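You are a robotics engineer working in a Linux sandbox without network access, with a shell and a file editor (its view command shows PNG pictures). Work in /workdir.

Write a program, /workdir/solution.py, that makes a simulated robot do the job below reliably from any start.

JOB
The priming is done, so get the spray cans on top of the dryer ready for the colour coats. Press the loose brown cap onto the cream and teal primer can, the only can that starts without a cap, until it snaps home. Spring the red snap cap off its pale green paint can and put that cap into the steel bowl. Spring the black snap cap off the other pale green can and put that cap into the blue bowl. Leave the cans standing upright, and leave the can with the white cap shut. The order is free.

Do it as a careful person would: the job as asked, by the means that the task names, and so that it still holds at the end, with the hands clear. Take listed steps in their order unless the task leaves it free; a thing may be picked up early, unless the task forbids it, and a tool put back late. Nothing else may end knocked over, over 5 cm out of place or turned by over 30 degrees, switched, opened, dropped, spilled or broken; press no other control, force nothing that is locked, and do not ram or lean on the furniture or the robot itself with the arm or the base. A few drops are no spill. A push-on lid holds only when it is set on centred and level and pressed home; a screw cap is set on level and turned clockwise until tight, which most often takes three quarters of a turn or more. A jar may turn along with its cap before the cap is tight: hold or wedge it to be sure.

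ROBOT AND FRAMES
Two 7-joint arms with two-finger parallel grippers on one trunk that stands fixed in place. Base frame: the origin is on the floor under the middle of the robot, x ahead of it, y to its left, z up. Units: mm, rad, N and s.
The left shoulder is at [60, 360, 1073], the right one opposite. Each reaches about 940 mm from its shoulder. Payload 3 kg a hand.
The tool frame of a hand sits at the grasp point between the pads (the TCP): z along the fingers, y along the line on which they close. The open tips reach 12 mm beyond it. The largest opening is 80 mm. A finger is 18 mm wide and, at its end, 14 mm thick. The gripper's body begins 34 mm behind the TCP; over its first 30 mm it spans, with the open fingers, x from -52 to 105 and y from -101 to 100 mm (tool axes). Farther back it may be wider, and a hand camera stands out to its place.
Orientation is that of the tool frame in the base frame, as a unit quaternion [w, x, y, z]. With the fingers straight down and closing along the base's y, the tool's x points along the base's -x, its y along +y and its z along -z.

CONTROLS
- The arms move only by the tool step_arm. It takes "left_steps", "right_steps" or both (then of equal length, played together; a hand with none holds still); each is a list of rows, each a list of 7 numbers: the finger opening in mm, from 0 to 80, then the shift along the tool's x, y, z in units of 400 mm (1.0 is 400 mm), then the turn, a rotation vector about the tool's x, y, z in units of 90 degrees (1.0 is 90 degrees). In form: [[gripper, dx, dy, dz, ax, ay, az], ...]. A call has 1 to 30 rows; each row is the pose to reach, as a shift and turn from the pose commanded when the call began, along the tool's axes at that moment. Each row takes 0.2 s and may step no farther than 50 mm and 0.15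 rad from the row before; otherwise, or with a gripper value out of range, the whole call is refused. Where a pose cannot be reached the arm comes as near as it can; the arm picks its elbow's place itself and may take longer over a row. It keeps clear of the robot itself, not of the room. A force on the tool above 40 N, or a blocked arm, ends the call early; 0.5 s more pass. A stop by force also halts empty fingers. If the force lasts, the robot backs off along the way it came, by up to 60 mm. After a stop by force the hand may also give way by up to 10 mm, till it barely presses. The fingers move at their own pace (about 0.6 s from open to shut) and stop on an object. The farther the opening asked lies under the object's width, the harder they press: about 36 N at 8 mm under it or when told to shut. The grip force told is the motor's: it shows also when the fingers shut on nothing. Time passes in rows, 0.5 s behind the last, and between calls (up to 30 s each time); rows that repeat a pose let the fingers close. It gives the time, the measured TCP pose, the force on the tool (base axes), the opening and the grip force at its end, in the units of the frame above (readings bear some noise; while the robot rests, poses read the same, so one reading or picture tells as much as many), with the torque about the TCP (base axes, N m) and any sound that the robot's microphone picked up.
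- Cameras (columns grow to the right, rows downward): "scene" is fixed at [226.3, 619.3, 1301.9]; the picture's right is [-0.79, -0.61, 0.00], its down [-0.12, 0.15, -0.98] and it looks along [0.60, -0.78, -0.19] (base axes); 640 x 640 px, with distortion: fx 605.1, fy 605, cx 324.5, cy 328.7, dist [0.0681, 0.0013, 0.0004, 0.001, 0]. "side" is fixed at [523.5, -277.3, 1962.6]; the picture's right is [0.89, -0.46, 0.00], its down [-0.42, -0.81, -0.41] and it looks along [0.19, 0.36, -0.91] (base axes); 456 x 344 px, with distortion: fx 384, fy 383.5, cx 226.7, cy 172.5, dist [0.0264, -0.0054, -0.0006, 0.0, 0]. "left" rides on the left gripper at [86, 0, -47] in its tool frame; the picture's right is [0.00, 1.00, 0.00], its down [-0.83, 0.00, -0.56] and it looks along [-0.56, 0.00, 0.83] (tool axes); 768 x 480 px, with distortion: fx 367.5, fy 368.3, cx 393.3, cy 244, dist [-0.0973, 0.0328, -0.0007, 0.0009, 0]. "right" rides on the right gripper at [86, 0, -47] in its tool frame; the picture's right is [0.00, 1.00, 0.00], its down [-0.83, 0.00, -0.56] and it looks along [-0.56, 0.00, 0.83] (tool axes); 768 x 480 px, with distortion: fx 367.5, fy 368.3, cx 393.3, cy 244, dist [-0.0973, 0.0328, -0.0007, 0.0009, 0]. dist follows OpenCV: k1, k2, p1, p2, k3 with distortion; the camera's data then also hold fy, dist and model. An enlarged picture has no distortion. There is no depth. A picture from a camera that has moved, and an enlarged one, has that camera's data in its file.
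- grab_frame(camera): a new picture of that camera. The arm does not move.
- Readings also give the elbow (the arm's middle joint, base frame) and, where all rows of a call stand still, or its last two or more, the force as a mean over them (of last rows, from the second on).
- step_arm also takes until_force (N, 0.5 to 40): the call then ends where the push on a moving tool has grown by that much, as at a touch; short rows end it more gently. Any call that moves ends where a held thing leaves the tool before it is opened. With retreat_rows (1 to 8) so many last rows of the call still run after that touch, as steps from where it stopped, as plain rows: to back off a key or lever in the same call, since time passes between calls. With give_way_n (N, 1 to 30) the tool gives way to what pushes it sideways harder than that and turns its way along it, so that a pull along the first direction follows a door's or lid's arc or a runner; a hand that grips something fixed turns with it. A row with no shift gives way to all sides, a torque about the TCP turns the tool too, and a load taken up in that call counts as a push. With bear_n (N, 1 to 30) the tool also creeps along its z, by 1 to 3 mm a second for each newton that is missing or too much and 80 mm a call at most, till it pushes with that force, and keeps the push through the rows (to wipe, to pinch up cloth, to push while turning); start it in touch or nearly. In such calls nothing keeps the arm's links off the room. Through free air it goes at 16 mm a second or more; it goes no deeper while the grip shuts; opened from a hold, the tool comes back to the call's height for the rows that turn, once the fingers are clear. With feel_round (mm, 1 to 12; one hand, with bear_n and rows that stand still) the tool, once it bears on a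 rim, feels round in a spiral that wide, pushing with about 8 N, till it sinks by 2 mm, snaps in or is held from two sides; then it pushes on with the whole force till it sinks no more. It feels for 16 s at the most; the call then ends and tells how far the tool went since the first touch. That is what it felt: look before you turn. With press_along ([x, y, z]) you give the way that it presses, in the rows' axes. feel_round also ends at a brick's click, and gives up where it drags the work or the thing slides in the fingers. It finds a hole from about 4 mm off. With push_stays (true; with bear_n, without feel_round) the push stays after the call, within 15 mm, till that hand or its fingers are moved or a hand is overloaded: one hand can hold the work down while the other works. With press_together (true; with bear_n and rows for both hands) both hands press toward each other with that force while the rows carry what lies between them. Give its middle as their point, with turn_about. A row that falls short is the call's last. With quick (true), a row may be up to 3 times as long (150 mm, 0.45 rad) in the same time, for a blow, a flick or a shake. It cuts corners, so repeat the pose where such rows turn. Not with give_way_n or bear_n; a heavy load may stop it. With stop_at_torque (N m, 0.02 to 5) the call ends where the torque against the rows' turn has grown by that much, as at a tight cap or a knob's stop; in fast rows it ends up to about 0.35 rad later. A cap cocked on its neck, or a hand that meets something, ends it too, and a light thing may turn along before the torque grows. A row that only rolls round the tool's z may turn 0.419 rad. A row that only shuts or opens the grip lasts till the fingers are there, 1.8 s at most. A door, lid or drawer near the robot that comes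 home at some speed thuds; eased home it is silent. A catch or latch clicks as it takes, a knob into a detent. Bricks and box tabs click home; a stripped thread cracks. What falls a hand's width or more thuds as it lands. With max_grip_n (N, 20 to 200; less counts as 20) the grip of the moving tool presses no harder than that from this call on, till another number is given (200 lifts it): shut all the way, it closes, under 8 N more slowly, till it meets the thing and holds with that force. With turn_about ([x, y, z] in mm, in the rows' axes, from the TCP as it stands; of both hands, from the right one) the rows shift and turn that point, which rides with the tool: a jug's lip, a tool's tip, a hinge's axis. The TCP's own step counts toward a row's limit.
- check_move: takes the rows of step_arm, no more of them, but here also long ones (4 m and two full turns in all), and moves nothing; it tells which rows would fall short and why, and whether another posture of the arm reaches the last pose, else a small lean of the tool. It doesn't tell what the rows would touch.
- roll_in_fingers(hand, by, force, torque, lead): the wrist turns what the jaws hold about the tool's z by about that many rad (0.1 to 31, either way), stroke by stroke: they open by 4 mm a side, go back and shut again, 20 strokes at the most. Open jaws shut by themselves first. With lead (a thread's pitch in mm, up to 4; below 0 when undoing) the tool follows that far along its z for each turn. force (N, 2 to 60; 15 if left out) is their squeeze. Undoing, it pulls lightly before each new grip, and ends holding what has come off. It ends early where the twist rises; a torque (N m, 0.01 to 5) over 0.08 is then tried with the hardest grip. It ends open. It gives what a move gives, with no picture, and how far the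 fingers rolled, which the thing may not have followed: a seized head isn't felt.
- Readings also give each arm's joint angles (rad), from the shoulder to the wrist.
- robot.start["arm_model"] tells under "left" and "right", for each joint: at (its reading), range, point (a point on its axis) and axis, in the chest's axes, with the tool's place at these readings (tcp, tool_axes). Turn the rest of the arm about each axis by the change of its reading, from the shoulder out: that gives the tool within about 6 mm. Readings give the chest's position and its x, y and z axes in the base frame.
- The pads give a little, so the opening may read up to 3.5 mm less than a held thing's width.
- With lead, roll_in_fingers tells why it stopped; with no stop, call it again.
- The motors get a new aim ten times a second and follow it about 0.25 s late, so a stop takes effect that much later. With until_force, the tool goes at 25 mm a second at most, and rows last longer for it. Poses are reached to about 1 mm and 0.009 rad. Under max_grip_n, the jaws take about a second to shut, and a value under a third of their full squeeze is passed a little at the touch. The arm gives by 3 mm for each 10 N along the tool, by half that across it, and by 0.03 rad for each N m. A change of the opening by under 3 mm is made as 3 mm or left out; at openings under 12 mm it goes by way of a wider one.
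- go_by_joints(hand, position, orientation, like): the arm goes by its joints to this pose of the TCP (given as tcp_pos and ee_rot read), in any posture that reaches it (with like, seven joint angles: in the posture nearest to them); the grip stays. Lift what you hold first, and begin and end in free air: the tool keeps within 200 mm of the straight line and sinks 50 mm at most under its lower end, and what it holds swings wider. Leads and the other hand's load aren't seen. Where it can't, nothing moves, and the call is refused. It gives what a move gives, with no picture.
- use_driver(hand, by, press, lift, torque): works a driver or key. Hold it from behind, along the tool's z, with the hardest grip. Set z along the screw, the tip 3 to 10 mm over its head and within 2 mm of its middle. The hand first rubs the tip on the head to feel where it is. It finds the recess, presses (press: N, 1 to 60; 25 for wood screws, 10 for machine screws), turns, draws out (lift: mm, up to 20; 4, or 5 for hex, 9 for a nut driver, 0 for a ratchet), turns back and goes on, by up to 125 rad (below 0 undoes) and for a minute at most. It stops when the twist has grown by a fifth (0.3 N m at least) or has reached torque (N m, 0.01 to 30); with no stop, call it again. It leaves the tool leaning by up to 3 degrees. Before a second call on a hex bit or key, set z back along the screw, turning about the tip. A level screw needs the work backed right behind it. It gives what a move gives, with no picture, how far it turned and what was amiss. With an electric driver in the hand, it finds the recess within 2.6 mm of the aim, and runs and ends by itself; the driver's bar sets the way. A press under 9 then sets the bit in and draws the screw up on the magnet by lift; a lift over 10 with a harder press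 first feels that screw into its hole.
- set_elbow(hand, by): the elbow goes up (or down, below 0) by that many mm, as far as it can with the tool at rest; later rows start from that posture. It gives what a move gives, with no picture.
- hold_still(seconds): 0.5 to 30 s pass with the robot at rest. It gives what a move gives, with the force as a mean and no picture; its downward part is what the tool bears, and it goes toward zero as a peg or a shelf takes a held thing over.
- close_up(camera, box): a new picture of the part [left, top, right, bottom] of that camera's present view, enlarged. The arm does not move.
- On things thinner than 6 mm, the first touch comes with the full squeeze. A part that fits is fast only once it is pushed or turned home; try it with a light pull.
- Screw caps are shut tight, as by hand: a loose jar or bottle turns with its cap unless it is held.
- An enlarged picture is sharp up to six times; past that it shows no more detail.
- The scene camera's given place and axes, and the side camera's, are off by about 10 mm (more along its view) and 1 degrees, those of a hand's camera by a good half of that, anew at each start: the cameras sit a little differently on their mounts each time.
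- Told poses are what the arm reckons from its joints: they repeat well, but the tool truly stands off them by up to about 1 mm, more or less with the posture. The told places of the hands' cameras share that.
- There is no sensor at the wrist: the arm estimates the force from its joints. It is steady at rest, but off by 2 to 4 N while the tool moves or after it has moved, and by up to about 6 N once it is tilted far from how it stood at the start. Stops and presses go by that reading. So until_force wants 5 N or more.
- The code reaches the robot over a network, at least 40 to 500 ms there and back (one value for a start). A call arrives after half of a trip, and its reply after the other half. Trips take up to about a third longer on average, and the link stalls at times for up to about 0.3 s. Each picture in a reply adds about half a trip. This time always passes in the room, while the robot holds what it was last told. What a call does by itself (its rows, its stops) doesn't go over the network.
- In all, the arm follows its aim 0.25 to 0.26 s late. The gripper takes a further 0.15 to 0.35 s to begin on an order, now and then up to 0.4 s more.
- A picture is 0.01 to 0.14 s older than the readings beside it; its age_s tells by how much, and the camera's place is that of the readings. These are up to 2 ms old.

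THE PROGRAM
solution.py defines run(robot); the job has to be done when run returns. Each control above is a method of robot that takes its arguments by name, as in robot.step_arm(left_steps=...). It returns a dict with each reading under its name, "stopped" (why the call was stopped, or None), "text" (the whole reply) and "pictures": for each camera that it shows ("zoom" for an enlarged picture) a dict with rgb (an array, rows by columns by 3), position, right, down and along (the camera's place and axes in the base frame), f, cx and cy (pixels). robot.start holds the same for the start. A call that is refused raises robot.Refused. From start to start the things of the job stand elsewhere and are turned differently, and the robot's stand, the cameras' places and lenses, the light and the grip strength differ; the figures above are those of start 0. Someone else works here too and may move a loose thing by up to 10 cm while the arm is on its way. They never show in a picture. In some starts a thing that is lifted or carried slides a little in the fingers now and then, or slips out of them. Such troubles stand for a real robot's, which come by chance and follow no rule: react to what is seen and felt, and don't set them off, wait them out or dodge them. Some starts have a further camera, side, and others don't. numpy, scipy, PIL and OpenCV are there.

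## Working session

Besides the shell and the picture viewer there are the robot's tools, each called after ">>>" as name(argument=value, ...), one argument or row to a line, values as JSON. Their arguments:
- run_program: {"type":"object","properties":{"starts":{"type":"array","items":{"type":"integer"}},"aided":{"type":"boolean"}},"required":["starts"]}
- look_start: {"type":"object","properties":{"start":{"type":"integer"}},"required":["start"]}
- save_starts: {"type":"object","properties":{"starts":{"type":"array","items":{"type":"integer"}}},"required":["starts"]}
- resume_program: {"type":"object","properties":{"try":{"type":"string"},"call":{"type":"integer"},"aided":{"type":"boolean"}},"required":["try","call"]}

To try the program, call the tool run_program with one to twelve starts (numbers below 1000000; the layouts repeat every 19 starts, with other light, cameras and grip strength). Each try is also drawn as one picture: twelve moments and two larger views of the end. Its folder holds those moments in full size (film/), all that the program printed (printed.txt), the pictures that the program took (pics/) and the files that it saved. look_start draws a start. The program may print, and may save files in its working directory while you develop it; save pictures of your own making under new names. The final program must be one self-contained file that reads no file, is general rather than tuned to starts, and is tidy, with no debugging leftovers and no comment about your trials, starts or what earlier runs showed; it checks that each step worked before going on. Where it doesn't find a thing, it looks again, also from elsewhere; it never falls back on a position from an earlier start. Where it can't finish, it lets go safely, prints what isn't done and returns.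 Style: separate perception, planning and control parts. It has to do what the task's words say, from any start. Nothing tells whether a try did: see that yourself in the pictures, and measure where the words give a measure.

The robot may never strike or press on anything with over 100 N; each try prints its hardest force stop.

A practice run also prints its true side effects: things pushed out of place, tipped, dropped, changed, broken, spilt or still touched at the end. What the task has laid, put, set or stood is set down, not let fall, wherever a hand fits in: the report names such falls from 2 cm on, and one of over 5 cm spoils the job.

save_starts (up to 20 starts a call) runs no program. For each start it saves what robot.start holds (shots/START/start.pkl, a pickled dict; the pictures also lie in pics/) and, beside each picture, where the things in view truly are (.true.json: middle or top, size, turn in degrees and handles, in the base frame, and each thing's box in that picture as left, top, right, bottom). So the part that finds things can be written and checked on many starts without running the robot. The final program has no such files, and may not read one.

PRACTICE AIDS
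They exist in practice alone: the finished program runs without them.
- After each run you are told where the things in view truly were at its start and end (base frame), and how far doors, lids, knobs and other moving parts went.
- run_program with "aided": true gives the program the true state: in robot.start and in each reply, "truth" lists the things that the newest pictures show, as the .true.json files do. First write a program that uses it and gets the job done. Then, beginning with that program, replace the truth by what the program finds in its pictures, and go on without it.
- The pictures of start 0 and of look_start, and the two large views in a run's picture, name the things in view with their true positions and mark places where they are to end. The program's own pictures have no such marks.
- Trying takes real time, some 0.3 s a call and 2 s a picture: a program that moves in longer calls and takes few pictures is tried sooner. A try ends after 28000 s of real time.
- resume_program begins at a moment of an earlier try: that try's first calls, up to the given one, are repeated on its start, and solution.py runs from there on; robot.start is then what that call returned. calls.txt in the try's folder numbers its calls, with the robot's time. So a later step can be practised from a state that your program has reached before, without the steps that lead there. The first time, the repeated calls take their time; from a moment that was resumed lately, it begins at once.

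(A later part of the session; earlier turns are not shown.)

```bash
cd /workdir && sed -n 320,600p dev/src/b_see.py
```

```text
DRYER_FREEDOM = freedom([(8, 0, 0), (0, 8, 0)], [0.015 * UP])
MOUNT_SPREAD = np.array([3, 3, 3, 0.01, 0.01, 0.01])
CLOSE_MATCH, GOOD_MATCH, FAIR_MATCH, POOR_MATCH = 0.72, 0.6, 0.5, 0.42
PAD_GIVE = 4.5                 # a squeezed cap is this much wider than the opening reads
IN_SIGHT = 0.2                 # share of a thing's outline
FARTHEST_MOVE = 130.0          # a thing that is not in its place is first looked for this far around it
THINGS = [("can", "red"), ("can", "black"), ("bowl", "blue"), ("can", "primer"), ("can", "white"), ("bowl", "steel"),
          ("cap", "primer"), ("cap", "red"), ("cap", "black")]


def judge(body, sights, twists):
    """The body as it best fits the edges near where it is said to be, with its match by edges and colours."""
    for share in (1.0, 0.3):
        traces = [Trace(sight, body, 3 * share * norm(twists[:, :3]).max()) for sight in sights]
        values, support = fit_edges(traces, lambda v: [t.shifts(body.moved(share * v @ twists)) for t in traces],
                                    len(twists), search=True)
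        body = body.moved(share * values @ twists)
    colour = 1.0
    for part in set(body.shape.colours) - {""}:
        matching, shown = np.sum([sight.colour_match(body, np.zeros((1, 3)), part) for sight in sights], (0, 2))
        colour = min(colour, (matching + 0.8 * 6) / (shown + 6))
    return replace(body, match=np.cbrt(support ** 2 * colour), seen=sum(trace.seen for trace in traces))


def likely_bodies(bodies, shifts, sights, count, apart=18.0):
    """Of these bodies at these shifts the few that match best at a glance, no two of them close together."""
    scores = np.ones((len(bodies), len(shifts)))
    for body, score in zip(bodies, scores):
        parts = set(body.shape.colours) - {""}
        counts = [[sight.colour_match(body, shifts, part) for sight in sights] for part in parts]
        counts += [[sight.wire_match(body, shifts) for sight in sights]] if body.shape.wires else []
        for matching, shown in np.sum(counts, 1):
            score *= (matching + 1) / (shown + 4)
    likely = []
    while len(likely) < count and scores.max(initial=0) > 0:
        body, shift = np.unravel_index(scores.argmax(), scores.shape)
        likely.append(replace(bodies[body], place=bodies[body].place + shifts[shift]))
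        scores[:, norm(shifts - shifts[shift]) < apart] = 0
    return likely


def most_trusted(bodies):
    return max(filter(None, bodies), key=lambda body: body.trust, default=None)


def joined(balls):
    return tuple(np.concatenate(part) for part in zip(*balls))


def bodies_in(world):
    """The body of each thing, by its kind and name. A cap that is on its can is part of the can."""
    return {**{("can", name): Body(can_shape(name, name in world.capped), above(xy, 0))
               for name, xy in world.cans.items()},
            **{("bowl", name): Body(bowl_shape(name), above(xy, 0)) for name, xy in world.bowls.items()},
            **{("cap", name): cap_body(name, cap) for name, cap in world.caps.items()}}


def note(world, thing, body):
    kind, name = thing
    if kind == "cap":
        world.caps[name] = Cap(body.place, body.axes[:, 2])
    elif kind == "bowl":
        world.bowls[name] = body.place[:2]
    else:
        world.cans[name] = body.place[:2]
        if body.shape is can_shape(name, False):
            world.capped.discard(name)
        else:
            world.capped.add(name)
            world.caps.pop(name, None)


def shapes_of(thing, world):
    kind, name = thing
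    if kind == "can":
        return [can_shape(name, capped) for capped in ((True,) if name in world.fast else (True, False))]
    return [bowl_shape(name) if kind == "bowl" else cap_shape(name)]


def sights_of(thing, world, views):
    """The views, each with all that could hide the thing."""
    others = {other: body.balls() for other, body in bodies_in(world).items()}
    return [Sight(view, view.depths(*joined(balls for other, balls in {**others, **view.robot_balls}.items()
                                            if other != thing))) for view in views]


def usual_freedom(body):
    upright = abs(body.axes[2, 2])
    return STANDING if upright > 0.9999 else LYING if upright < 0.01 else TUMBLED


def search(thing, shapes, world, sights, near=None):
    """The best match for a thing in any of these shapes: anywhere on the top, or not far from a place."""
    kind, name = thing
    shifts = world.dryer.to_base(grid((15, 15), (DRYER_DEPTH, DRYER_WIDTH), 10))
    shifts = shifts if near is None else shifts[norm(shifts[:, :2] - near[:2]) < FARTHEST_MOVE]
    others = world.without(**{kind + "s": [name]})
    if kind != "cap":
        shifts = shifts[others.room(shifts[:, :2]) > (BOWL_FOOT if kind == "bowl" else 20)]
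        likely = likely_bodies([Body(shape, TOP * UP) for shape in shapes], shifts, sights, 4)
        return most_trusted(judge(body, sights, STANDING) for body in likely)
    shifts[:, 2] += [BOWL_FLOOR * any(norm(xy - bowl) < BOWL_FOOT for bowl in world.bowls.values()) for xy in shifts[:, :2]]
    standing = cap_body(name, Cap((TOP + CAP_HEIGHT / 2) * UP, UP))
    lying = [cap_body(name, Cap((TOP + CAP_RADIUS) * UP, heading(yaw))) for yaw in np.arange(6) * np.pi / 6]
    likely = likely_bodies([standing], shifts, sights, 2) + likely_bodies(lying, shifts, sights, 2)
    likely += [replace(body, axes=body.axes @ rot_x(np.pi)) for body in likely]
    best = most_trusted(judge(body, sights, usual_freedom(body)) for body in likely)
    if best and best.trust >= CLOSE_MATCH:
        return best
    askew = [*filter(None, [best]), *[cap_body(name, world.seat(name)) for can in world.cans if can == name]]
    askew = most_trusted(judge(body, sights, TUMBLED) for body in askew)
    return askew if askew and (best is None or askew.trust > best.trust + 0.1) else best


def grid(low, high, step):
    """Points on a level grid."""
    return np.mgrid[low[0]:high[0]:step, low[1]:high[1]:step, 0:1].reshape(3, -1).T.astype(float)


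def dryer_body(dryer):
    return Body(DRYER_EDGES, np.append(dryer.corner, 0), rot_z(dryer.yaw))


def as_dryer(body):
    return Dryer(body.place[:2], np.arctan2(body.axes[1, 0], body.axes[0, 0]))


class Eyes:
    """Takes pictures with the hands' cameras and keeps the world up to date by them."""

    def __init__(self, rig):
        self.rig = rig
        self.cameras = {name: Camera() for name in rig.hands}

    def view(self, hand):
        self.rig.call("hold_still", seconds=0.5)
        picture = self.rig.call("grab_frame", camera=hand.name)["pictures"][hand.name]
        fingers = np.vstack([(FINGER_BALLS + [0, hand.width / 2, 0, 0]) * [1, side, 1, 1] for side in (-1, 1)])
        balls = {"fingers": (hand.place + fingers[:, :3] @ hand.axes.T, fingers[:, 3]),
                 "other arm": self.rig.other(hand).balls()}
        if hand.grasp:
            balls["cap", hand.cap_name] = cap_body(hand.cap_name, hand.grasp.carried_by(hand.place, hand.axes)).balls()
        return View(picture, self.cameras[hand.name], hand, balls)

    # ---- at the start ----

    def fit_fingers(self, view):
        """Finds the camera's shift on its mount from where it sees the open fingers."""
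        pads, sights = Body(PAD_EDGES, view.place, view.axes), [Sight(view)]
        shifts = np.mgrid[-16:17:1.5, -16:17:1.5, -24:25:2].reshape(3, -1).T @ view.told_axes.T
        likely = likely_bodies([pads], shifts, sights, 3, apart=4.0)
        found = most_trusted(judge(body, sights, freedom(1.5 * np.eye(3))) for body in likely)
        if found.match >= CLOSE_MATCH:
            view.camera.mount[:3] += (pads.place - found.place) @ view.told_axes
            view.camera.placed = True

    def find_dryer(self, views):
        """Where the dryer stands, or None."""
        for view in views:
            if not view.camera.placed:
                self.fit_fingers(view)
        sights = [Sight(view, view.depths(*joined(view.robot_balls.values()))) for view in views]
        bodies = [dryer_body(Dryer(np.zeros(2), yaw)) for yaw in np.linspace(-0.12, 0.12, 9)]
        likely = likely_bodies(bodies, grid((250, -600), (650, -150), 7), sights, 6)
        found = most_trusted(judge(body, sights, DRYER_FREEDOM) for body in likely)
        return as_dryer(found) if found.match >= POOR_MATCH else None

    def calibrate(self, world, views):
        """Learns the cameras' whites and mounts, and where the things are, from views of the whole top."""
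        top = world.dryer.to_base(grid((20, 20), (DRYER_DEPTH, DRYER_WIDTH), 12) + TOP * UP)
        for camera in self.cameras.values():
            samples = [(view, view.project(top)) for view in views if view.camera is camera]
            camera.white = np.percentile(np.vstack([view.at(view.rgb, pixels[view.shows(pixels)])
                                                    for view, pixels in samples]), 70, axis=0)
        for view in views:
            if not view.camera.placed:
                self.fit_fingers(view)
        for thing in THINGS[:4]:
            note(world, thing, search(thing, shapes_of(thing, world), world, sights_of(thing, world, views)))
        for _ in range(2):
            self.adjust(world, views)
            self.adjust(world, views)
            self.take_stock(world, views)
        world.dryer = as_dryer(judge(dryer_body(world.dryer), sights_of(None, world, views), DRYER_FREEDOM))

    def adjust(self, world, views):
        """Fits the cameras' mounts and the things' places to the edges in all views at once."""
        bodies = bodies_in(world)
        traced = [(Trace(sight, body, 10), thing) for thing, body in bodies.items()
                  for sight in sights_of(thing, world, views)]
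        pads = [Body(PAD_EDGES, view.place, view.axes) for view in views]
        pad_traces = [Trace(Sight(view), body, 3) for view, body in zip(views, pads)]

        def unpack(values):
            nudges = dict(zip(self.cameras, values[:12].reshape(2, 6) * MOUNT_SPREAD))
            return nudges, {thing: body.moved(shift @ STANDING)
                            for (thing, body), shift in zip(bodies.items(), values[12:].reshape(-1, 2))}

        def shifts(values):
            nudges, moved = unpack(values)
            pairs = [(trace, moved[thing]) for trace, thing in traced] + list(zip(pad_traces, pads))
            return [trace.shifts(body, nudges[trace.view.hand.name]) for trace, body in pairs]

        traces = [trace for trace, _ in traced] + pad_traces
        nudges, moved = unpack(fit_edges(traces, shifts, 12 + 2 * len(bodies), search=False)[0])
        for name, nudge in nudges.items():
            self.cameras[name].mount += nudge
        for thing, body in moved.items():
            note(world, thing, body)

    # ---- later on ----

    def take_stock(self, world, views):
        """Finds every thing, and which cans have their caps on. Tells which things it could not make out."""
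        missing, carried = set(), [hand.cap_name for hand in self.rig.hands.values()]
        for thing in THINGS:
            kind, name = thing
            if kind == "cap" and (name in world.capped or name in carried):
                continue
            believed, shapes = bodies_in(world).get(thing), shapes_of(thing, world)
            sights = sights_of(thing, world, views)
            found = believed and most_trusted(judge(replace(believed, shape=shape), sights, usual_freedom(believed))
                                              for shape in shapes)
            if not found or found.trust < GOOD_MATCH:
                found = most_trusted([found, search(thing, shapes, world, sights)])
            if found and found.trust >= FAIR_MATCH:
                note(world, thing, found)
            else:
                missing.add(thing)
        return missing

    def follow(self, world, views):
        """Corrects the places of the things in sight and of caps in the hands. Tells which things have gone."""
        gone = set()
        for view in views:
            if view.hand.grasp:
                self.fit_grasp(view)
        for thing, believed in bodies_in(world).items():
            sights = sights_of(thing, world, views)
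            found = judge(believed, sights, usual_freedom(believed))
            if found.seen < IN_SIGHT:
                continue
            other = None if found.match >= GOOD_MATCH else search(thing, [found.shape], world, sights, believed.place)
            if other and other.trust >= max(FAIR_MATCH, found.match + 0.1):
                note(world, thing, other)
            elif found.match >= FAIR_MATCH:
                nearness = sum((250 / norm(view.eye - above(found.place, 100))) ** 2 for view in views) / len(views)
                share = 1.0 if norm(found.place - believed.place) > 10 else 1 - 0.4 / (0.4 + nearness * found.seen)
                note(world, thing, replace(found, place=believed.place + share * (found.place - believed.place)))
            elif found.match < POOR_MATCH:
                gone.add(thing)
        return gone

    def fit_grasp(self, view):
        """Finds how a cap lies in the hand: it may have slid along the pads, or turned between them."""
        hand, (x, y, z) = view.hand, view.axes.T
        sights = [Sight(view, view.depths(*view.robot_balls["fingers"]))]
        believed = cap_body(hand.cap_name, hand.grasp.carried_by(view.place, view.axes))
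        squeezed = max(0.0, 1 - (hand.width + PAD_GIVE) / (2 * CAP_RADIUS))
        believed.axes = (np.eye(3) - squeezed * np.outer(y, y)) @ believed.axes
        found = None
        for size in (1.0, 2.5, 5.0):
            found = most_trusted([found, judge(believed, sights, size * freedom([3 * x, 3 * z, 0.3 * y], [0.06 * y]))])
            if found.match >= CLOSE_MATCH:
                break
        if found.match >= GOOD_MATCH:
            hand.grasp = Cap(found.place, found.axes[:, 2] / norm(found.axes[:, 2])).seen_from(view.place, view.axes)
```

>>> run_program(
  starts=[40,41,42],
  aided=true,
)

```text
start 40: the program ran to its end; ended at 461 s after 259 calls; force stops 0; side effects: none; picture: runs/015_start40/film.png
truly, at the start (base frame, mm): primer can middle [642.0, 85.0, 1007.0], turned 84.0 degrees; red paint can middle [490.0, -436.0, 1023.0], turned -18.0 degrees; red paint can cap middle [490.0, -436.0, 1116.0], turned -18.0 degrees; dog food bowl middle [886.0, -256.0, 935.0], turned 89.0 degrees; black paint can middle [587.0, -32.0, 1007.0], turned 74.0 degrees; black paint can cap middle [587.0, -32.0, 1084.0], turned 74.0 degrees; dog water bowl middle [730.0, -70.0, 938.0], turned 0.0 degrees; fabric rinse bottle cap middle [485.0, 420.0, 1146.0], turned -48.0 degrees; primer can cap middle [510.0, 110.0, 934.0], turned 0.0 degrees; stain spray trigger middle [601.0, 450.0, 1150.0], turned to -0.0 degrees (shut 0.0, open 20.0); white pressing cloth middle [636.0, 298.0, 995.0], its own corners [[605.0, 139.0, 937.0], [702.0, 289.0, 970.0], [715.0, 444.0, 971.0], [494.0, 366.0, 971.0]], 51% lying open; seal conditioner can cap middle [840.0, 100.0, 1091.0], turned 0.0 degrees; bleach jug middle [759.0, 279.0, 1090.0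], turned -55.0 degrees; stain spray middle [590.0, 420.0, 1083.0], turned -110.0 degrees; fabric rinse bottle middle [485.0, 420.0, 1069.0], turned -48.0 degrees
truly, at the end (base frame, mm): primer can middle [642.0, 85.0, 1007.0], turned 84.0 degrees; red paint can middle [481.0, -400.0, 1023.0], turned -17.0 degrees; red paint can cap middle [884.0, -256.0, 938.0], turned 85.0 degrees; dog food bowl middle [886.0, -256.0, 935.0], turned 89.0 degrees; black paint can middle [587.0, -32.0, 1007.0], turned 73.0 degrees; black paint can cap middle [730.0, -70.0, 938.0], turned 62.0 degrees; dog water bowl middle [730.0, -70.0, 938.0], turned 0.0 degrees; fabric rinse bottle cap middle [485.0, 420.0, 1146.0], turned -48.0 degrees
truly, parts that move: stain spray trigger turns from 0 (shut) to 20 (open) degrees: -0 at the start, -0 to -0 on the way, -0 at the end; dryer door turns from 0 (shut) to 130 (open) degrees: 0 at the start, 0 to 0 on the way, 0 at the end; dryer timer turns from 0 (shut) to 150 (open) degrees: 0 at the start, 0 to 0 on the way, 0 at the end; dryer heat dial turns from 0 (shut) to 100 (open) degrees: 50 at the start, 50 to 50 on the way, 50 at the end; dryer start button slides from 0 (shut) to 4 (open) mm: -0 at the start, -0 to -0 on the way, -0 at the end; washer start button slides from 0 (shut) to 4 (open) mm: -0 at the start, -0 to -0 on the way, -0 at the end; washer power button slides from 0 (shut) to 4 (open) mm: -0 at the start, -0 to -0 on the way, -0 at the end
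  carry_out 84 black right 0.18 m23
  carry_out 217 red right 0.42 m16
  move_can 217 red [-12.  36.]
  carry_out 389 primer left 0.26 m30
    235 SLID primer [ 7.8 -0.1  2.4] -0.0
The job is done.
cpu 63

start 41: the program ran to its end; ended at 490 s after 272 calls; force stops 0; side effects: none; picture: runs/015_start41/film.png
truly, at the start (base frame, mm): primer can middle [805.0, 171.0, 1007.0], turned 105.0 degrees; red paint can middle [695.0, -256.0, 1023.0], turned 94.0 degrees; red paint can cap middle [695.0, -256.0, 1116.0], turned 94.0 degrees; dog food bowl middle [935.0, -233.0, 935.0], turned 52.0 degrees; black paint can middle [692.0, -70.0, 1007.0], turned 63.0 degrees; black paint can cap middle [692.0, -70.0, 1084.0], turned 63.0 degrees; dog water bowl middle [880.0, 30.0, 938.0], turned 0.0 degrees; fabric rinse bottle cap middle [635.0, 520.0, 1146.0], turned -48.0 degrees; primer can cap middle [660.0, 210.0, 934.0], turned 0.0 degrees; stain spray trigger middle [751.0, 550.0, 1150.0], turned to -0.0 degrees (shut 0.0, open 20.0); fabric rinse bottle middle [635.0, 520.0, 1069.0], turned -48.0 degrees; white pressing cloth middle [786.0, 398.0, 995.0], its own corners [[755.0, 239.0, 937.0], [852.0, 389.0, 970.0], [865.0, 544.0, 971.0], [644.0, 466.0, 971.0]], 51% lying open; stain spray middle [740.0, 520.0, 1083.0], turned -110.0 degrees
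truly, at the end (base frame, mm): primer can middle [805.0, 171.0, 1007.0], turned 104.0 degrees; red paint can middle [695.0, -256.0, 1023.0], turned 93.0 degrees; red paint can cap middle [925.0, -233.0, 938.0], turned 144.0 degrees; dog food bowl middle [935.0, -233.0, 935.0], turned 52.0 degrees; black paint can middle [692.0, -69.0, 1007.0], turned 63.0 degrees; black paint can cap middle [908.0, 14.0, 938.0], turned -140.0 degrees; dog water bowl middle [880.0, 30.0, 938.0], turned 0.0 degrees
truly, parts that move: stain spray trigger turns from 0 (shut) to 20 (open) degrees: -0 at the start, -0 to -0 on the way, -0 at the end; dryer heat dial turns from 0 (shut) to 100 (open) degrees: 50 at the start, 50 to 50 on the way, 50 at the end; dryer door turns from 0 (shut) to 130 (open) degrees: 0 at the start, 0 to 0 on the way, 0 at the end; dryer start button slides from 0 (shut) to 4 (open) mm: -0 at the start, -0 to -0 on the way, -0 at the end; dryer timer turns from 0 (shut) to 150 (open) degrees: 0 at the start, 0 to 0 on the way, 0 at the end; washer start button slides from 0 (shut) to 4 (open) mm: -0 at the start, -0 to -0 on the way, -0 at the end; washer power button slides from 0 (shut) to 4 (open) mm: -0 at the start, -0 to -0 on the way, -0 at the end
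  carry_out 70 red right -0.49 m10
  move_can 70 red [-48. -24.]
  move_can 240 red [47. 23.]
  carry_out 290 black left -0.15 m6
    208 SLID black [ 5.5 -0.1 -1.5] -0.0
    227 OFF ('cap', 'black') [885.8  24.4 954.7] [908.0, 14.0, 938.0]
  carry_out 417 primer left 0.28 m29
    234 JUMP ('cap', 'black') [885.8  24.4 954.7] [907.8  13.2 938. ]
The job is done.
cpu 68

start 42: the program ran to its end; ended at 730 s after 343 calls; force stops 0; side effects: none; picture: runs/015_start42/film.png
truly, at the start (base frame, mm): primer can middle [760.0, 250.0, 1007.0], turned 0.0 degrees; red paint can middle [616.0, -29.0, 1023.0], turned 148.0 degrees; red paint can cap middle [616.0, -29.0, 1116.0], turned 148.0 degrees; dog food bowl middle [778.0, -214.0, 935.0], turned -10.0 degrees; black paint can middle [711.0, 81.0, 1007.0], turned -121.0 degrees; black paint can cap middle [711.0, 81.0, 1084.0], turned -121.0 degrees; dog water bowl middle [882.0, 90.0, 938.0], turned -157.0 degrees; fabric rinse bottle cap middle [585.0, 570.0, 1146.0], turned -48.0 degrees; primer can cap middle [610.0, 260.0, 934.0], turned 0.0 degrees; stain spray trigger middle [701.0, 600.0, 1150.0], turned to -0.0 degrees (shut 0.0, open 20.0); white pressing cloth middle [736.0, 448.0, 995.0], its own corners [[705.0, 289.0, 937.0], [802.0, 439.0, 970.0], [815.0, 594.0, 971.0], [594.0, 516.0, 971.0]], 51% lying open; fabric rinse bottle middle [585.0, 570.0, 1069.0], turned -48.0 degrees; stain spray middle [690.0, 570.0, 1083.0], turned -110.0 degrees; bleach jug middle [859.0, 429.0, 1090.0], turned -55.0 degrees; seal conditioner can cap middle [940.0, 250.0, 1091.0], turned 0.0 degrees
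truly, at the end (base frame, mm): primer can middle [760.0, 250.0, 1007.0], turned 0.0 degrees; red paint can middle [616.0, -30.0, 1023.0], turned 148.0 degrees; red paint can cap middle [778.0, -216.0, 938.0], turned 166.0 degrees; dog food bowl middle [778.0, -214.0, 935.0], turned -10.0 degrees; black paint can middle [712.0, 84.0, 1007.0], turned -119.0 degrees; black paint can cap middle [883.0, 91.0, 938.0], turned -139.0 degrees; dog water bowl middle [882.0, 90.0, 938.0], turned -157.0 degrees
truly, parts that move: stain spray trigger turns from 0 (shut) to 20 (open) degrees: -0 at the start, -0 to -0 on the way, -0 at the end; dryer door turns from 0 (shut) to 130 (open) degrees: 0 at the start, 0 to 0 on the way, 0 at the end; washer start button slides from 0 (shut) to 4 (open) mm: -0 at the start, -0 to -0 on the way, -0 at the end; dryer start button slides from 0 (shut) to 4 (open) mm: -0 at the start, -0 to -0 on the way, -0 at the end; dryer heat dial turns from 0 (shut) to 100 (open) degrees: 50 at the start, 50 to 50 on the way, 50 at the end; dryer timer turns from 0 (shut) to 150 (open) degrees: 0 at the start, 0 to 0 on the way, 0 at the end; washer power button slides from 0 (shut) to 4 (open) mm: -0 at the start, -0 to -0 on the way, -0 at the end
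  carry_out 79 red right 0.04 m24
  carry_out 212 black left 0.14 m-13 ASIDE
  carry_out 388 black right 0.20 m-8 ASIDE
  carry_out 470 black left 0.40 m7
  move_can 470 black [-84.  48.]
    259 SLID black [-4.8  1.2  6.1] -0.01
  move_can 596 black [ 84. -48.]
  carry_out 651 primer left 0.25 m29
The job is done.
cpu 113
```

```bash
cd /workdir && ls runs/ && ls runs/015_start40 && ls runs/015_start40/film | head -30
```

```text
002_start0
003_start0
004_start0
005_start0
006_start0
007_start0
008_start0
009_start0
010_start0
011_start0
012_start11
012_start12
012_start13
012_start16
012_start5
012_start8
013_start1
013_start10
013_start14
013_start15
013_start17
013_start18
013_start2
013_start3
013_start4
013_start6
013_start7
013_start9
015_start40
015_start41
015_start42
calls.txt
film
film.png
log.txt
pics
printed.txt
shots.pkl
solution.py
00_0s.png
01_29s.png
02_46s.png
03_98s.png
04_117s.png
05_148s.png
06_174s.png
07_226s.png
08_269s.png
09_333s.png
10_393s.png
11_461s.png
```

View /workdir/runs/015_start41/film.png

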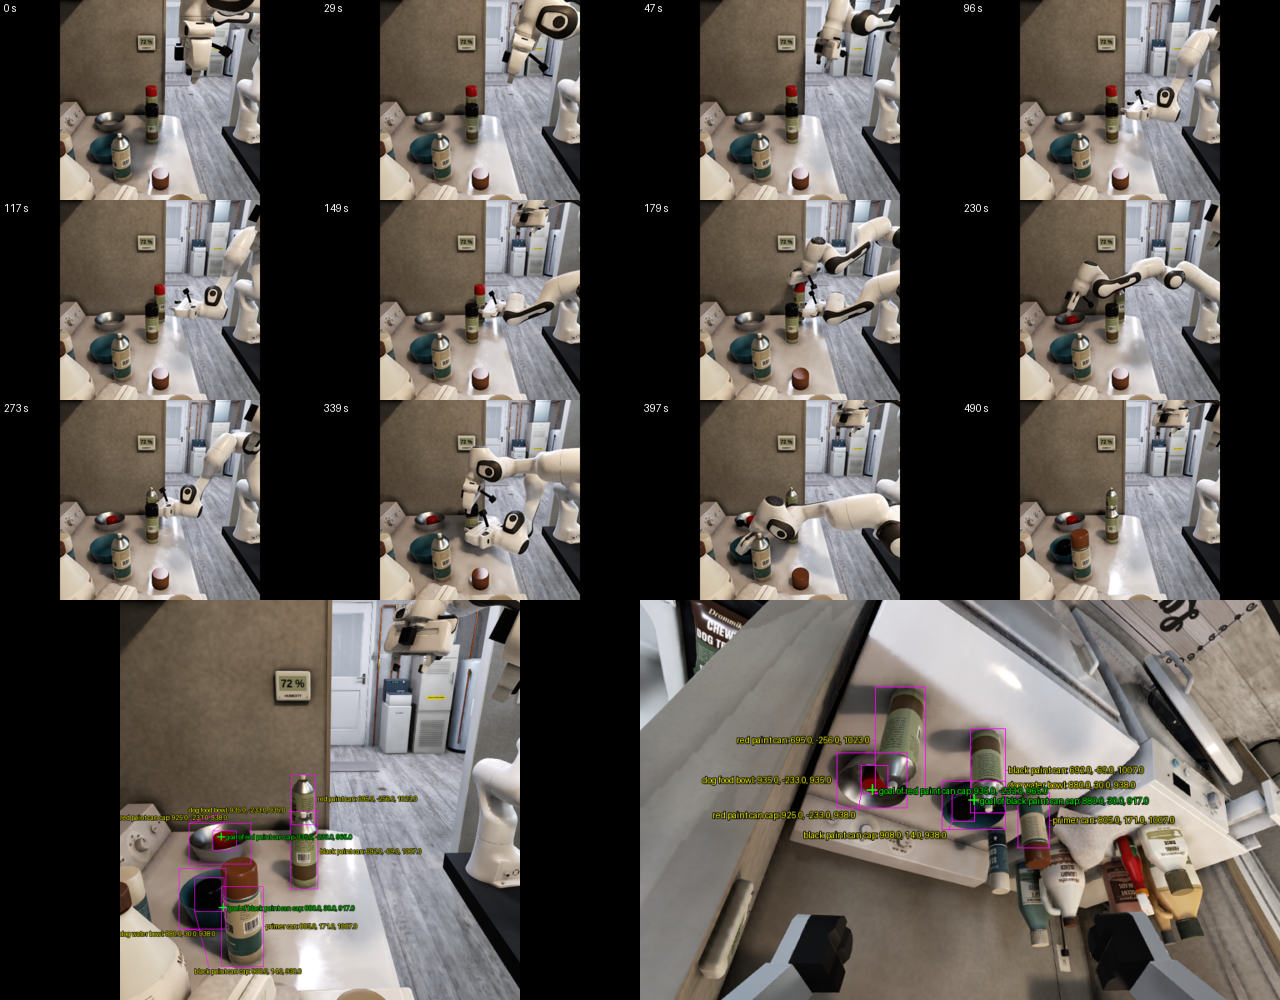

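```bash
cd /workdir && awk '$1>=195 && $1<=230 || /^#/ && NR>190 && NR<260' runs/015_start41/log.txt | cut -c1-260 | sed -n 1,70p
```

```text
195 364.1 go_by_joints right [463.1, -33.0, 1098.8] F [-0.5, 0.6, -0.4] w 80.0 0.1   
196 365.6 go_by_joints right [397.3, -49.5, 1124.4] F [0.0, 0.3, 0.0] w 80.0 0.0   
197 367.9 go_by_joints right [440.1, -174.3, 1253.8] F [-0.6, 1.3, 0.5] w 80.0 0.1   
198 369.4 go_by_joints right [408.4, -310.9, 1413.6] F [-0.5, 0.9, 0.4] w 80.0 0.0   
199 371.5 go_by_joints left [719.0, 164.8, 1210.8] F [-0.8, 1.5, -1.2] w 62.1 35.3   
200 373.0 go_by_joints left [753.5, 128.1, 1214.6] F [-0.2, 1.8, -1.4] w 62.1 35.5   
201 374.8 go_by_joints left [793.1, 66.5, 1220.9] F [-1.9, 2.4, -3.4] w 62.1 36.0   
203 376.0 grab_frame left [793.0, 66.6, 1220.5] F [-1.9, 2.4, -3.6] w 62.1 35.5   [('primer can', [805.0, 171.0, 1007.0], 0), ('red paint can', [695.0, -256.0, 1023.0], 0), ('red paint can cap', [925.0, -233.0, 938.0], 0), ('black paint can', [692.0, -69.0, 10
205 377.6 grab_frame right [408.5, -309.8, 1413.5] F [0.7, 1.2, -0.4] w 80.0 0.1   [('primer can', [805.0, 171.0, 1007.0], 0), ('red paint can', [695.0, -256.0, 1023.0], 0), ('red paint can cap', [925.0, -233.0, 938.0], 0), ('black paint can', [692.0, -69.0, 1
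# follow set() {'redn': [694.8, -255.3], 'blackn': [691.4, -68.6], 'primern': [804.2, 171.5], 'whiten': [989.0, 201.3], 'bluew': [879.4, 30.8], 'steelw': [934.2, -232.1], 'primerp': [660.3, 210.9, 934.0], 'redp': [924.2, -232.3, 937.2]} [(array([ 0.6, -0.3, 12
206 382.8 step_arm left [878.6, 29.3, 1038.6] F [-0.2, 0.6, -2.7] w 52.6 34.9   
208 384.0 grab_frame left [878.5, 29.4, 1038.9] F [-0.3, 0.5, -2.6] w 52.6 34.5   [('primer can', [805.0, 171.0, 1007.0], 0), ('red paint can', [695.0, -256.0, 1023.0], 0), ('red paint can cap', [925.0, -233.0, 938.0], 0), ('black paint can', [692.0, -69.0, 10
# follow set() {'redn': [694.8, -255.3], 'blackn': [691.4, -68.6], 'primern': [804.2, 171.5], 'whiten': [989.0, 201.3], 'bluew': [879.0, 30.8], 'steelw': [934.2, -232.1], 'primerp': [660.3, 210.9, 934.0], 'redp': [924.2, -232.3, 937.2]} [(array([ 6.1, -0.4, 11
209 385.8 step_arm left [875.5, 32.5, 1034.5] F [0.2, -0.2, -2.2] w 52.6 34.7   
211 387.0 grab_frame left [875.5, 32.5, 1034.6] F [0.2, -0.2, -2.3] w 52.6 34.8   [('primer can', [805.0, 171.0, 1007.0], 0), ('red paint can', [695.0, -256.0, 1023.0], 0), ('red paint can cap', [925.0, -233.0, 938.0], 0), ('black paint can', [692.0, -69.0, 10
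# follow set() {'redn': [694.8, -255.3], 'blackn': [691.4, -68.6], 'primern': [804.2, 171.5], 'whiten': [989.0, 201.3], 'bluew': [879.1, 30.8], 'steelw': [934.2, -232.1], 'primerp': [660.3, 210.9, 934.0], 'redp': [924.2, -232.3, 937.2]} [(array([ 6.8, -0.5, 10
212 388.6 step_arm left [875.6, 32.5, 1033.5] F [-0.2, 0.2, -2.2] w 52.6 34.9   
213 392.0 step_arm left [875.6, 32.6, 969.6] F [0.0, 0.4, -2.5] w 52.6 34.9   
214 395.4 step_arm left [874.4, 32.5, 957.9] F [0.6, -0.2, -2.2] w 52.6 35.3  ["stopped in row 10 (left hand): the force on the tool changed by as much as was asked; the commanded pose now lies on the row's line, as far along as the tool got"] 
216 399.3 step_arm left [874.5, 32.5, 957.9] F [0.4, -0.1, -2.4] w 79.6 0.1   
217 401.7 step_arm left [875.5, 31.9, 1032.8] F [-2.2, 1.2, -4.2] w 79.6 0.2   
218 405.3 step_arm left [791.8, 41.3, 1183.2] F [-1.4, 0.0, -3.1] w 79.6 0.1   
219 407.4 go_by_joints left [738.7, 88.5, 1261.8] F [0.2, -0.1, -3.4] w 79.6 0.0   
220 409.1 go_by_joints left [669.5, 132.3, 1326.8] F [-0.4, 0.0, -3.4] w 79.6 0.0   
221 410.9 go_by_joints left [588.6, 171.3, 1373.3] F [1.3, 0.3, -2.8] w 79.6 0.0   
222 412.6 go_by_joints left [499.9, 203.0, 1402.9] F [-1.6, 0.7, -1.3] w 79.6 0.1   
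223 414.4 go_by_joints left [407.3, 226.5, 1414.9] F [-0.6, 2.1, -2.0] w 79.6 0.1   
225 415.6 grab_frame left [407.7, 226.4, 1414.9] F [-0.4, 1.7, -2.2] w 79.6 0.1   [('primer can', [805.0, 171.0, 1007.0], 0), ('red paint can', [695.0, -256.0, 1023.0], 0), ('red paint can cap', [925.0, -233.0, 938.0], 0), ('black paint can', [692.0, -69.0, 10
227 417.2 grab_frame right [408.4, -309.7, 1413.5] F [-0.7, 1.4, 0.1] w 80.0 0.0   [('primer can', [805.0, 171.0, 1007.0], 0), ('red paint can', [695.0, -256.0, 1023.0], 0), ('red paint can cap', [925.0, -233.0, 938.0], 0), ('black paint can', [692.0, -69.0, 1
# take_stock set() {'redn': [694.9, -255.5], 'blackn': [692.6, -69.5], 'primern': [804.5, 171.1], 'whiten': [990.7, 200.6], 'bluew': [880.5, 30.0], 'steelw': [935.2, -232.5], 'primerp': [660.2, 210.4, 934.0], 'redp': [924.4, -231.7, 937.2], 'blackp': [885.8, 2
# carry_out 417 primer left 0.28 m29
228 421.4 go_by_joints left [502.1, 241.8, 1353.6] F [-0.8, 2.1, -1.4] w 79.6 0.0   
229 422.9 go_by_joints left [583.6, 248.7, 1273.5] F [-1.1, -0.7, -0.9] w 79.6 0.1   
230 424.5 go_by_joints left [648.7, 247.2, 1178.5] F [-1.1, 1.6, 0.9] w 79.6 0.1   
# follow set() {'redn': [695.2, -255.4], 'blackn': [692.6, -69.0], 'primern': [803.5, 171.1], 'whiten': [990.7, 200.7], 'bluew': [879.6, 29.8], 'steelw': [935.1, -232.4], 'primerp': [659.2, 210.3, 934.0], 'redp': [924.4, -231.7, 937.2], 'blackp': [907.8, 13.2,
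# follow set() {'redn': [695.2, -255.4], 'blackn': [692.6, -69.0], 'primern': [802.8, 171.6], 'whiten': [990.7, 200.7], 'bluew': [879.6, 29.8], 'steelw': [935.1, -232.4], 'primerp': [658.5, 209.5, 934.0], 'redp': [924.4, -231.7, 937.2], 'blackp': [907.8, 13.2,
# follow set() {'redn': [695.1, -255.3], 'blackn': [691.6, -69.1], 'primern': [802.7, 171.4], 'whiten': [991.2, 201.4], 'bluew': [878.7, 30.4], 'steelw': [934.8, -232.2], 'redp': [924.4, -231.7, 937.2], 'blackp': [907.2, 13.6, 938.0]} [(array([-5.8, -0.3, 13.5
# follow set() {'redn': [694.7, -255.6], 'blackn': [691.6, -69.1], 'primern': [802.8, 171.5], 'whiten': [991.2, 201.4], 'bluew': [878.2, 30.8], 'steelw': [934.8, -232.2], 'redp': [924.4, -231.7, 937.2], 'blackp': [906.7, 14.0, 938.0]} [(array([-4.1, -0.5, 12.4
# take_stock set() {'redn': [694.8, -255.5], 'blackn': [692.4, -69.7], 'primern': [804.6, 171.3], 'whiten': [990.6, 200.6], 'bluew': [880.1, 30.1], 'steelw': [935.0, -232.4], 'redp': [924.3, -231.6, 937.2], 'blackp': [908.1, 13.9, 938.0]} []
```

```bash
cd /workdir && sed -n 1,345p dev/src/c_plan.py
```

```text
# ======================================================================================
# Planning
# ======================================================================================

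def ball_row(first, last, radius, count):
    return [(*point, radius) for point in np.linspace(first, last, count)]


# The right arm as balls (x, y, z, radius) in the frames of its links; the left is its mirror image.
LINK_BALLS = {
    "shoulder": ball_row((0, -75, 0), (0, 75, 0), 62, 3) + ball_row((0, 0, -90), (0, 0, -190), 70, 2),
    "upper arm": ball_row((0, 0, 60), (0, 0, 230), 57, 4) + [(35, 35, 275, 55)]
    + ball_row((82.5, -56, 316), (82.5, 56, 316), 56, 3),
    "elbow": [(-45, -35, 40, 55), (-82.5, 0, 85, 57)],
    "forearm": [(0, 0, -260, 57), (0, 0, -215, 57), (0, 40, -185, 42), (0, 62, -152, 38), (0, 85, -120, 34),
                (0, 90, -85, 34), (0, 88, -50, 38), (0, 80, 0, 52), (0, 35, 0, 48)],
    "wrist": [(0, -8, 0, 50), (-45, 0, 5, 46)] + ball_row((-88, 0, -42), (-88, 0, 70), 46, 5),
    "hand": ball_row((0, -82, -54), (0, 82, -54), 21, 9) + ball_row((0, -75, -82), (0, 75, -82), 28, 7)
    + [(0, -92, -44, 11), (0, 92, -44, 11), (0, 70, -115, 20), (-14, -68, -130, 25), (14, -68, -130, 25)]
    + [(94, 0, -65, 23), (68, 0, -80, 12), (40, 0, -92, 12)]
    + [(-38, y, z, 18) for y in (-14, 14) for z in (-55, -72)]
    + [(0, side * y, z, 11) for side in (-1, 1) for y, z in ((47, 3), (48, -10), (56, -25))],
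}
ARM_TO_ARM = 8.0               # the arms keep this much farther from each other than from things
LEAST_GAP, AMPLE_GAP = 3.0, 25.0


class Arm:
    """Kinematics and shape of one arm. Joint vectors may come in stacks."""
    UPPER, FORE, OFFSET, WRIST, HAND = 316.0, 384.0, 82.5, 88.0, 207.0

    def __init__(self, name, start):
        model = start["arm_model"][name]
        self.name = name
        self.side = float(np.sign(model["axis"][0][2]))
        self.shoulder = np.array(start["chest position"]) + model["point"][0]
        self.limits = np.array(model["range"])
        self.links = {link: np.array(balls, float) * [1, self.side, 1, 1] for link, balls in LINK_BALLS.items()}
        self.link_of = np.concatenate([[link] * len(balls) for link, balls in LINK_BALLS.items()])

    def bearing(self, xy):
        return np.arctan2(xy[1] - self.shoulder[1], xy[0] - self.shoulder[0])

    def chain(self, q):
        """The links' axes after each joint, and the places of elbow, wrist and tool."""
        axes = [rot_z(self.side * q[..., 0])]
        for joint in range(1, 7):
            axes.append(axes[-1] @ (rot_y(q[..., joint]) if joint % 2 else rot_z(self.side * q[..., joint])))
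        elbow = self.shoulder + axes[2] @ [self.OFFSET, 0, self.UPPER]
        wrist = elbow + axes[3] @ [-self.OFFSET, 0, self.FORE]
        return axes, elbow, wrist, wrist + axes[5] @ [-self.WRIST, 0, self.HAND]

    def pose(self, q):
        axes, _, _, tool = self.chain(q)
        return tool, axes[6]

    def balls(self, q, grasp=None):
        """Middles and radii of the balls that wrap the arm and, last, the cap that its hand holds."""
        axes, elbow, wrist, tool = self.chain(q)
        frames = [(self.shoulder, axes[0]), (self.shoulder, axes[2]), (elbow, axes[3]), (wrist, axes[4]),
                  (wrist, axes[5]), (tool, axes[6]), (tool, axes[6])]
        shapes = [*self.links.values()] + ([np.array([(*grasp.middle, CAP_REACH)])] if grasp else [])
        middles = [origin[..., None, :] + shape[:, :3] @ np.swapaxes(rotation, -1, -2)
                   for (origin, rotation), shape in zip(frames, shapes)]
        return np.concatenate(middles, -2), np.concatenate([shape[:, 3] for shape in shapes])

    def joint_room(self, q):
        """How far the joints are from their stops and the elbow from lying straight."""
        room = np.minimum(q - self.limits[:, 0], self.limits[:, 1] - q).min(-1)
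        return np.minimum(room, q[..., 3] - 0.5)

    def inverse(self, tool, axes, roll):
        """The postures that reach the poses with these angles of the last joint, and whose pose each is."""
        wrist_axes = axes @ rot_z(-self.side * roll)
        reach = tool - wrist_axes @ [-self.WRIST, 0, self.HAND] - self.shoulder
        upper, fore = np.hypot(self.OFFSET, self.UPPER), np.hypot(self.OFFSET, self.FORE)
        bend = (norm(reach) ** 2 - upper ** 2 - fore ** 2) / (2 * upper * fore)
        index = np.flatnonzero(abs(bend) < 1)
        wrist_axes, reach, roll = wrist_axes[index], reach[index], roll[index]
        elbow = np.arctan(self.OFFSET / self.UPPER) + np.arctan(self.OFFSET / self.FORE) + np.arccos(bend[index])
        in_fore = rot_y(-elbow) @ [self.OFFSET, 0, self.UPPER] + [-self.OFFSET, 0, self.FORE]
        in_wrist = turn(np.swapaxes(wrist_axes, -1, -2), reach)
        cosine = in_fore[:, 2] / np.hypot(in_wrist[:, 0], in_wrist[:, 2])
        postures = []
        for branch in (1, -1):
            pitch = wrap(np.arctan2(-in_wrist[:, 0], in_wrist[:, 2]) + branch * np.arccos(cosine.clip(-1, 1)), -1.8)
            pitched = turn(rot_y(pitch), in_wrist)
            twist = wrap(np.arctan2(0, in_fore[:, 0]) - np.arctan2(pitched[:, 1], pitched[:, 0]))
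            m = wrist_axes @ rot_y(-pitch) @ rot_z(-twist) @ rot_y(-elbow)
            for lean in (1, -1):
                postures.append(np.stack([
                    self.side * np.arctan2(lean * m[:, 1, 2], lean * m[:, 0, 2]),
                    lean * np.arccos(m[:, 2, 2].clip(-1, 1)),
                    self.side * np.arctan2(lean * m[:, 2, 1], -lean * m[:, 2, 0]),
                    elbow, self.side * twist, pitch, roll], -1))
        q = np.vstack(postures)
        good = np.tile(abs(cosine) < 1, 4) & (self.joint_room(q) > 0.08) & (abs(q[:, [0, 2]]).max(1) < 1.9)
        return q[good], np.tile(index, 4)[good]

    def slide(self, q, shift):
        """The postures passed, with the least joint motion, as the tool shifts; and whether it gets to each."""
        start, start_axes = self.pose(q)
        count = int(np.ceil(np.max(norm(shift)) / 18.0)) or 1
        passed, sound = [q], [np.ones(q.shape[:-1], bool)]
        for step in range(1, count + 1):
            aim = start + shift * step / count
            for _ in range(2):
                axes, elbow, wrist, tool = self.chain(q)
                spins = np.stack([a[..., 1] if j % 2 else self.side * a[..., 2] for j, a in enumerate(axes)], -2)
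                levers = np.stack([tool - self.shoulder] * 3 + [tool - elbow] + [tool - wrist] * 2 + [0 * tool], -2)
                jacobian = np.concatenate([np.cross(spins, levers) / 1000, spins], -1)
                skew = np.cross(np.swapaxes(axes[6], -1, -2), np.swapaxes(start_axes, -1, -2)).sum(-2) / 2
                miss = np.concatenate([(aim - tool) / 1000, skew], -1)
                gram = np.swapaxes(jacobian, -1, -2) @ jacobian + 1e-5 * np.eye(6)
                q = q + (jacobian @ np.linalg.solve(gram, miss[..., None]))[..., 0].clip(-0.3, 0.3)
            sound.append(sound[-1] & (norm(self.pose(q)[0] - aim) < 1) & (self.joint_room(q) > 0.06)
                         & (abs(q - passed[-1]).max(-1) < 0.3))
            passed.append(q)
        return np.stack(passed, -2), np.stack(sound, -1)


def can_cylinders(name, capped):
    """A can as upright cylinders (radius, height)."""
    shoulder = SHOULDER[name]
    if capped:
        return [(CAN_RADIUS, shoulder + CAP_HEIGHT)]
    return [(CAN_RADIUS, shoulder + 6), (25.0, shoulder + 24), (14.0, shoulder + 45)]


def cylinder_distance(points, xy, radius, height):
    out, over = norm(points[..., :2] - xy) - radius, points[..., 2] - TOP - height
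    return np.hypot(out.clip(0), over.clip(0)) + np.maximum(out, over).clip(None, 0)


def bowl_distance(points, xy, height):
    wall = np.array([BOWL_RADIUS - BOWL_FOOT, height])
    section = np.stack([norm(points[..., :2] - xy) - BOWL_FOOT, points[..., 2] - TOP], -1)
    return norm(section - (section @ wall / (wall @ wall)).clip(0, 1)[..., None] * wall)


def world_gap(world, middles, radii, furniture):
    """The least gap between the balls and the room. Bowls are low and steady and may be passed closer."""
    own = world.dryer.to_own(middles).astype(np.float32)
    distance = np.full(own.shape[:-1], 1e3)
    for box in furniture.astype(np.float32):
        out = np.maximum(box[0::2] - own, own - box[1::2])
        distance = np.minimum(distance, norm(out.clip(0)) + out.max(-1).clip(None, 0))
    for name, xy in world.cans.items():
        for radius, height in can_cylinders(name, name in world.capped):
            distance = np.minimum(distance, cylinder_distance(middles, xy, radius, height))
    for cap in world.caps.values():
        radius, half = (CAP_RADIUS, CAP_HEIGHT / 2) if abs(cap.axis[2]) > 0.98 else (CAP_REACH, CAP_RADIUS)
        distance = np.minimum(distance, cylinder_distance(middles, cap.middle[:2], radius, cap.middle[2] - TOP + half))
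    for name, xy in world.bowls.items():
        distance = np.minimum(distance, bowl_distance(middles, xy, BOWL_HEIGHT[name]) + 8)
    return (distance - radii).min(-1)


def balls_gap(middles, radii, other_middles, other_radii):
    """The least gap between two sets of balls."""
    a, b = middles.astype(np.float32), other_middles.astype(np.float32)
    squares = (a * a).sum(-1)[..., None] + (b * b).sum(-1)[..., None, :] - 2 * a @ np.swapaxes(b, -1, -2)
    return (np.sqrt(squares.clip(0)) - radii.astype(np.float32)[:, None] - other_radii.astype(np.float32)).min((-1, -2))


def depth_in_flat_area(world, points):
    own = world.dryer.to_own(points)[..., :2]
    return np.minimum(own - FLAT_AREA[0], FLAT_AREA[1] - own).min(-1)


@dataclass
class Space:
    """The room that one arm has. Aloft, it also keeps out of the whole layer in which cans stand."""
    arm: Arm
    world: World
    other: tuple = None        # the other arm's balls
    grasp: Cap = None          # the cap in the hand, in the tool's frame
    aloft: bool = False

    def gap(self, q):
        middles, radii = self.arm.balls(q, self.grasp)
        link = np.append(self.arm.link_of, ["hand"] * bool(self.grasp))
        hand, inner = link == "hand", np.isin(link, ("shoulder", "upper arm", "elbow", "forearm"))
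        trunk = np.where(hand | (link == "wrist"), 110, -250)
        gaps = [world_gap(self.world, middles, radii, np.vstack([FURNITURE, CAN_LAYER]) if self.aloft else FURNITURE),
                balls_gap(middles[..., hand, :], radii[hand], middles[..., inner, :], radii[inner]) + 20,
                (middles[..., 0] - radii - trunk).min(-1)]
        if self.other:
            gaps.append(balls_gap(middles, radii, *self.other) - ARM_TO_ARM)
        if self.grasp:
            gaps.append(depth_in_flat_area(self.world, middles[..., -1, :]) + 80)
        return np.min(gaps, 0)

    def line_is_free(self, a, b, margin):
        ends = self.arm.balls(np.linspace(a, b, 5))[0]
        length = norm(np.diff(ends, axis=0)).max(-1).sum()
        return self.gap(np.linspace(a, b, int(length / 15) + 2)).min() >= margin

    def route(self, start, goal, rng):
        """Postures that lead from start to goal by free straight lines in joint space, or None."""
        ends = self.gap(np.array([start, goal])).min()
        for margin in (min(35.0, ends - 3), min(18.0, ends - 3)):
            path = self._connect(start, goal, margin, rng)
            if path:
                return self._shorten(path, margin, rng)[1:]
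        return None

    def _connect(self, start, goal, margin, rng):
        """Grows two random trees towards each other."""
        if self.line_is_free(start, goal, margin):
            return [start, goal]
        trees = [[[start]], [[goal]]]
        for attempt in range(1200):
            grown, other = trees[attempt % 2], trees[1 - attempt % 2]
            aim = start + rng.random() * (goal - start) + rng.normal(0, 0.3 + attempt / 800, 7)
            branch = min(grown, key=lambda b: norm(b[-1] - aim))
            node = branch[-1] + (aim - branch[-1]) * min(1.0, rng.uniform(0.15, 0.8) / norm(aim - branch[-1]))
            if self.arm.joint_room(node) < 0.1 or not self.line_is_free(branch[-1], node, margin):
                continue
            grown.append(branch + [node])
            facing = min(other, key=lambda b: norm(b[-1] - node))
            if self.line_is_free(node, facing[-1], margin):
                path = grown[-1] + facing[::-1]
                return path[::-1] if attempt % 2 else path
        return None

    def _shorten(self, path, margin, rng):
        for _ in range(25):
            if len(path) < 3:
                break
            i = rng.integers(len(path) - 2)
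            j = rng.integers(i + 2, len(path))
            middle = (path[i + 1] + (path[i] + path[j]) / 2) / 2
            if self.line_is_free(path[i], path[j], margin):
                path = path[:i + 1] + path[j:]
            elif self.line_is_free(path[i], middle, margin) and self.line_is_free(middle, path[j], margin):
                path = path[:i + 1] + [middle] + path[j:]
        return path


EASY_POSTURE = np.array([0.2, 0.0, 0.1, 1.6, 0.0, 1.3, -0.8])
POSTURE_COST = np.array([1.0, 2.0, 1.0, 1.0, 1.0, 1.0, 0.3])


def gap_merit(gap, enough=30.0):
    """Merits are reckoned in mm of gap: a narrow gap counts double, and more than enough counts nothing."""
    return np.minimum(gap, enough) - 1.2 * np.maximum(15 - gap, 0)


def posture_merit(arm, q, gap, enough=30.0):
    cramped = (0.3 - arm.joint_room(q)).clip(0)
    return gap_merit(gap, enough) - 35 * cramped - 0.7 * (q - EASY_POSTURE) ** 2 @ POSTURE_COST


@dataclass
class Reach:
    """A working posture and the two straight ways that lead to it: from a gate aloft, and on from an entry."""
    arm: Arm
    way: np.ndarray            # postures from the working one back to the entry
    values: np.ndarray         # the pose's parameters in its family
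    gap: float
    merit: float
    rise: np.ndarray = None    # postures from the entry back to the gate

    @property
    def posture(self):
        return self.way[0]

    @property
    def entry(self):
        return self.way[-1]

    @property
    def gate(self):
        return self.rise[-1]

    @property
    def ease(self):
        return posture_merit(self.arm, self.way, self.gap).min()

    def swept(self):
        middles, radii = self.arm.balls(self.way[::2])
        return middles.reshape(-1, 3), np.tile(radii, len(middles))


def distinct(reaches, count, apart):
    """The best reaches whose postures lie that far apart."""
    chosen = []
    for reach in sorted(reaches, key=lambda reach: -reach.merit):
        if len(chosen) < count and all(norm(reach.posture - other.posture) > apart for other in chosen):
            chosen.append(reach)
    return chosen


@dataclass
class Family:
    """Tool poses that would do for a step. poses(values) gives places, axes, the ways back, and merits."""
    title: str
    low: tuple
    high: tuple
    poses: object
    cans: tuple = ()           # the cans and caps that the hand is meant to come close to
    caps: tuple = ()
    enough: float = 30.0

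    def near(self, space):
        return replace(space, world=space.world.without(self.cans, caps=self.caps), grasp=None)

    def pose(self, reach):
        """Place, axes and way back of the member that corresponds to a reach."""
        places, axes, backs, _ = self.poses(*np.clip(reach.values[:-1], self.low, self.high)[:, None])
        return places[0], axes[0], np.reshape(backs, 3)


GRIP_DEPTH = 12.0              # the tool's point lies this far under the top of an upright cap that it grips
PALM_ROOM = 28.0               # and the cap may reach this far behind it
STEEPEST_GRIP = 0.8
CAN_AHEAD = 3.0                # a can's axis lies this far beyond the tool's point in a side grip
OVER_CAP, BEFORE_CAN, OVER_BOWL = 66.0, 90.0, 75.0     # lengths of the straight ways in
HOLD_REACH = 870.0             # a can this near to its shoulder is easy for a hand to hold


def usual_grasp(tilt):
    """Where a cap is to lie in the tool's frame: gripped near the end that faces the palm, and clear of the palm."""
    axis = np.stack([np.sin(tilt), 0 * tilt, -np.cos(tilt)], -1)
    along = (CAP_HEIGHT / 2 - GRIP_DEPTH) * np.clip(3 * np.cos(tilt), -1, 1)
    behind = CAP_HEIGHT / 2 * abs(np.cos(tilt)) - along * np.cos(tilt) + CAP_RADIUS * abs(np.sin(tilt))
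    return Cap(np.multiply.outer(np.maximum(behind - PALM_ROOM, 0), UP) - np.expand_dims(along, -1) * axis, axis)


def cap_grips(world, name, tilt, urge=60.0):
    """Grips across a cap's diameter, best liked when the cap would be upright at that tilt of the tool."""
    cap = world.cap(name)

    def poses(yaw, swing):
        if abs(cap.axis[2]) < 0.7:
            yaw = np.arctan2(cap.axis[1], cap.axis[0]) + np.pi * (yaw > 0)
        axes = tool_axes(yaw, swing)
        held = np.arctan2(axes[..., 0] @ cap.axis, -axes[..., 2] @ cap.axis)
        return cap.middle - turn(axes, usual_grasp(held).middle), axes, OVER_CAP * UP, -urge * abs(wrap(held - tilt))
    return Family(f"the {name} can's cap", (-np.pi, -STEEPEST_GRIP), (np.pi, STEEPEST_GRIP), poses,
                  cans=(name,) * (name in world.capped), caps=(name,))


def side_grips(arm, world, name):
```

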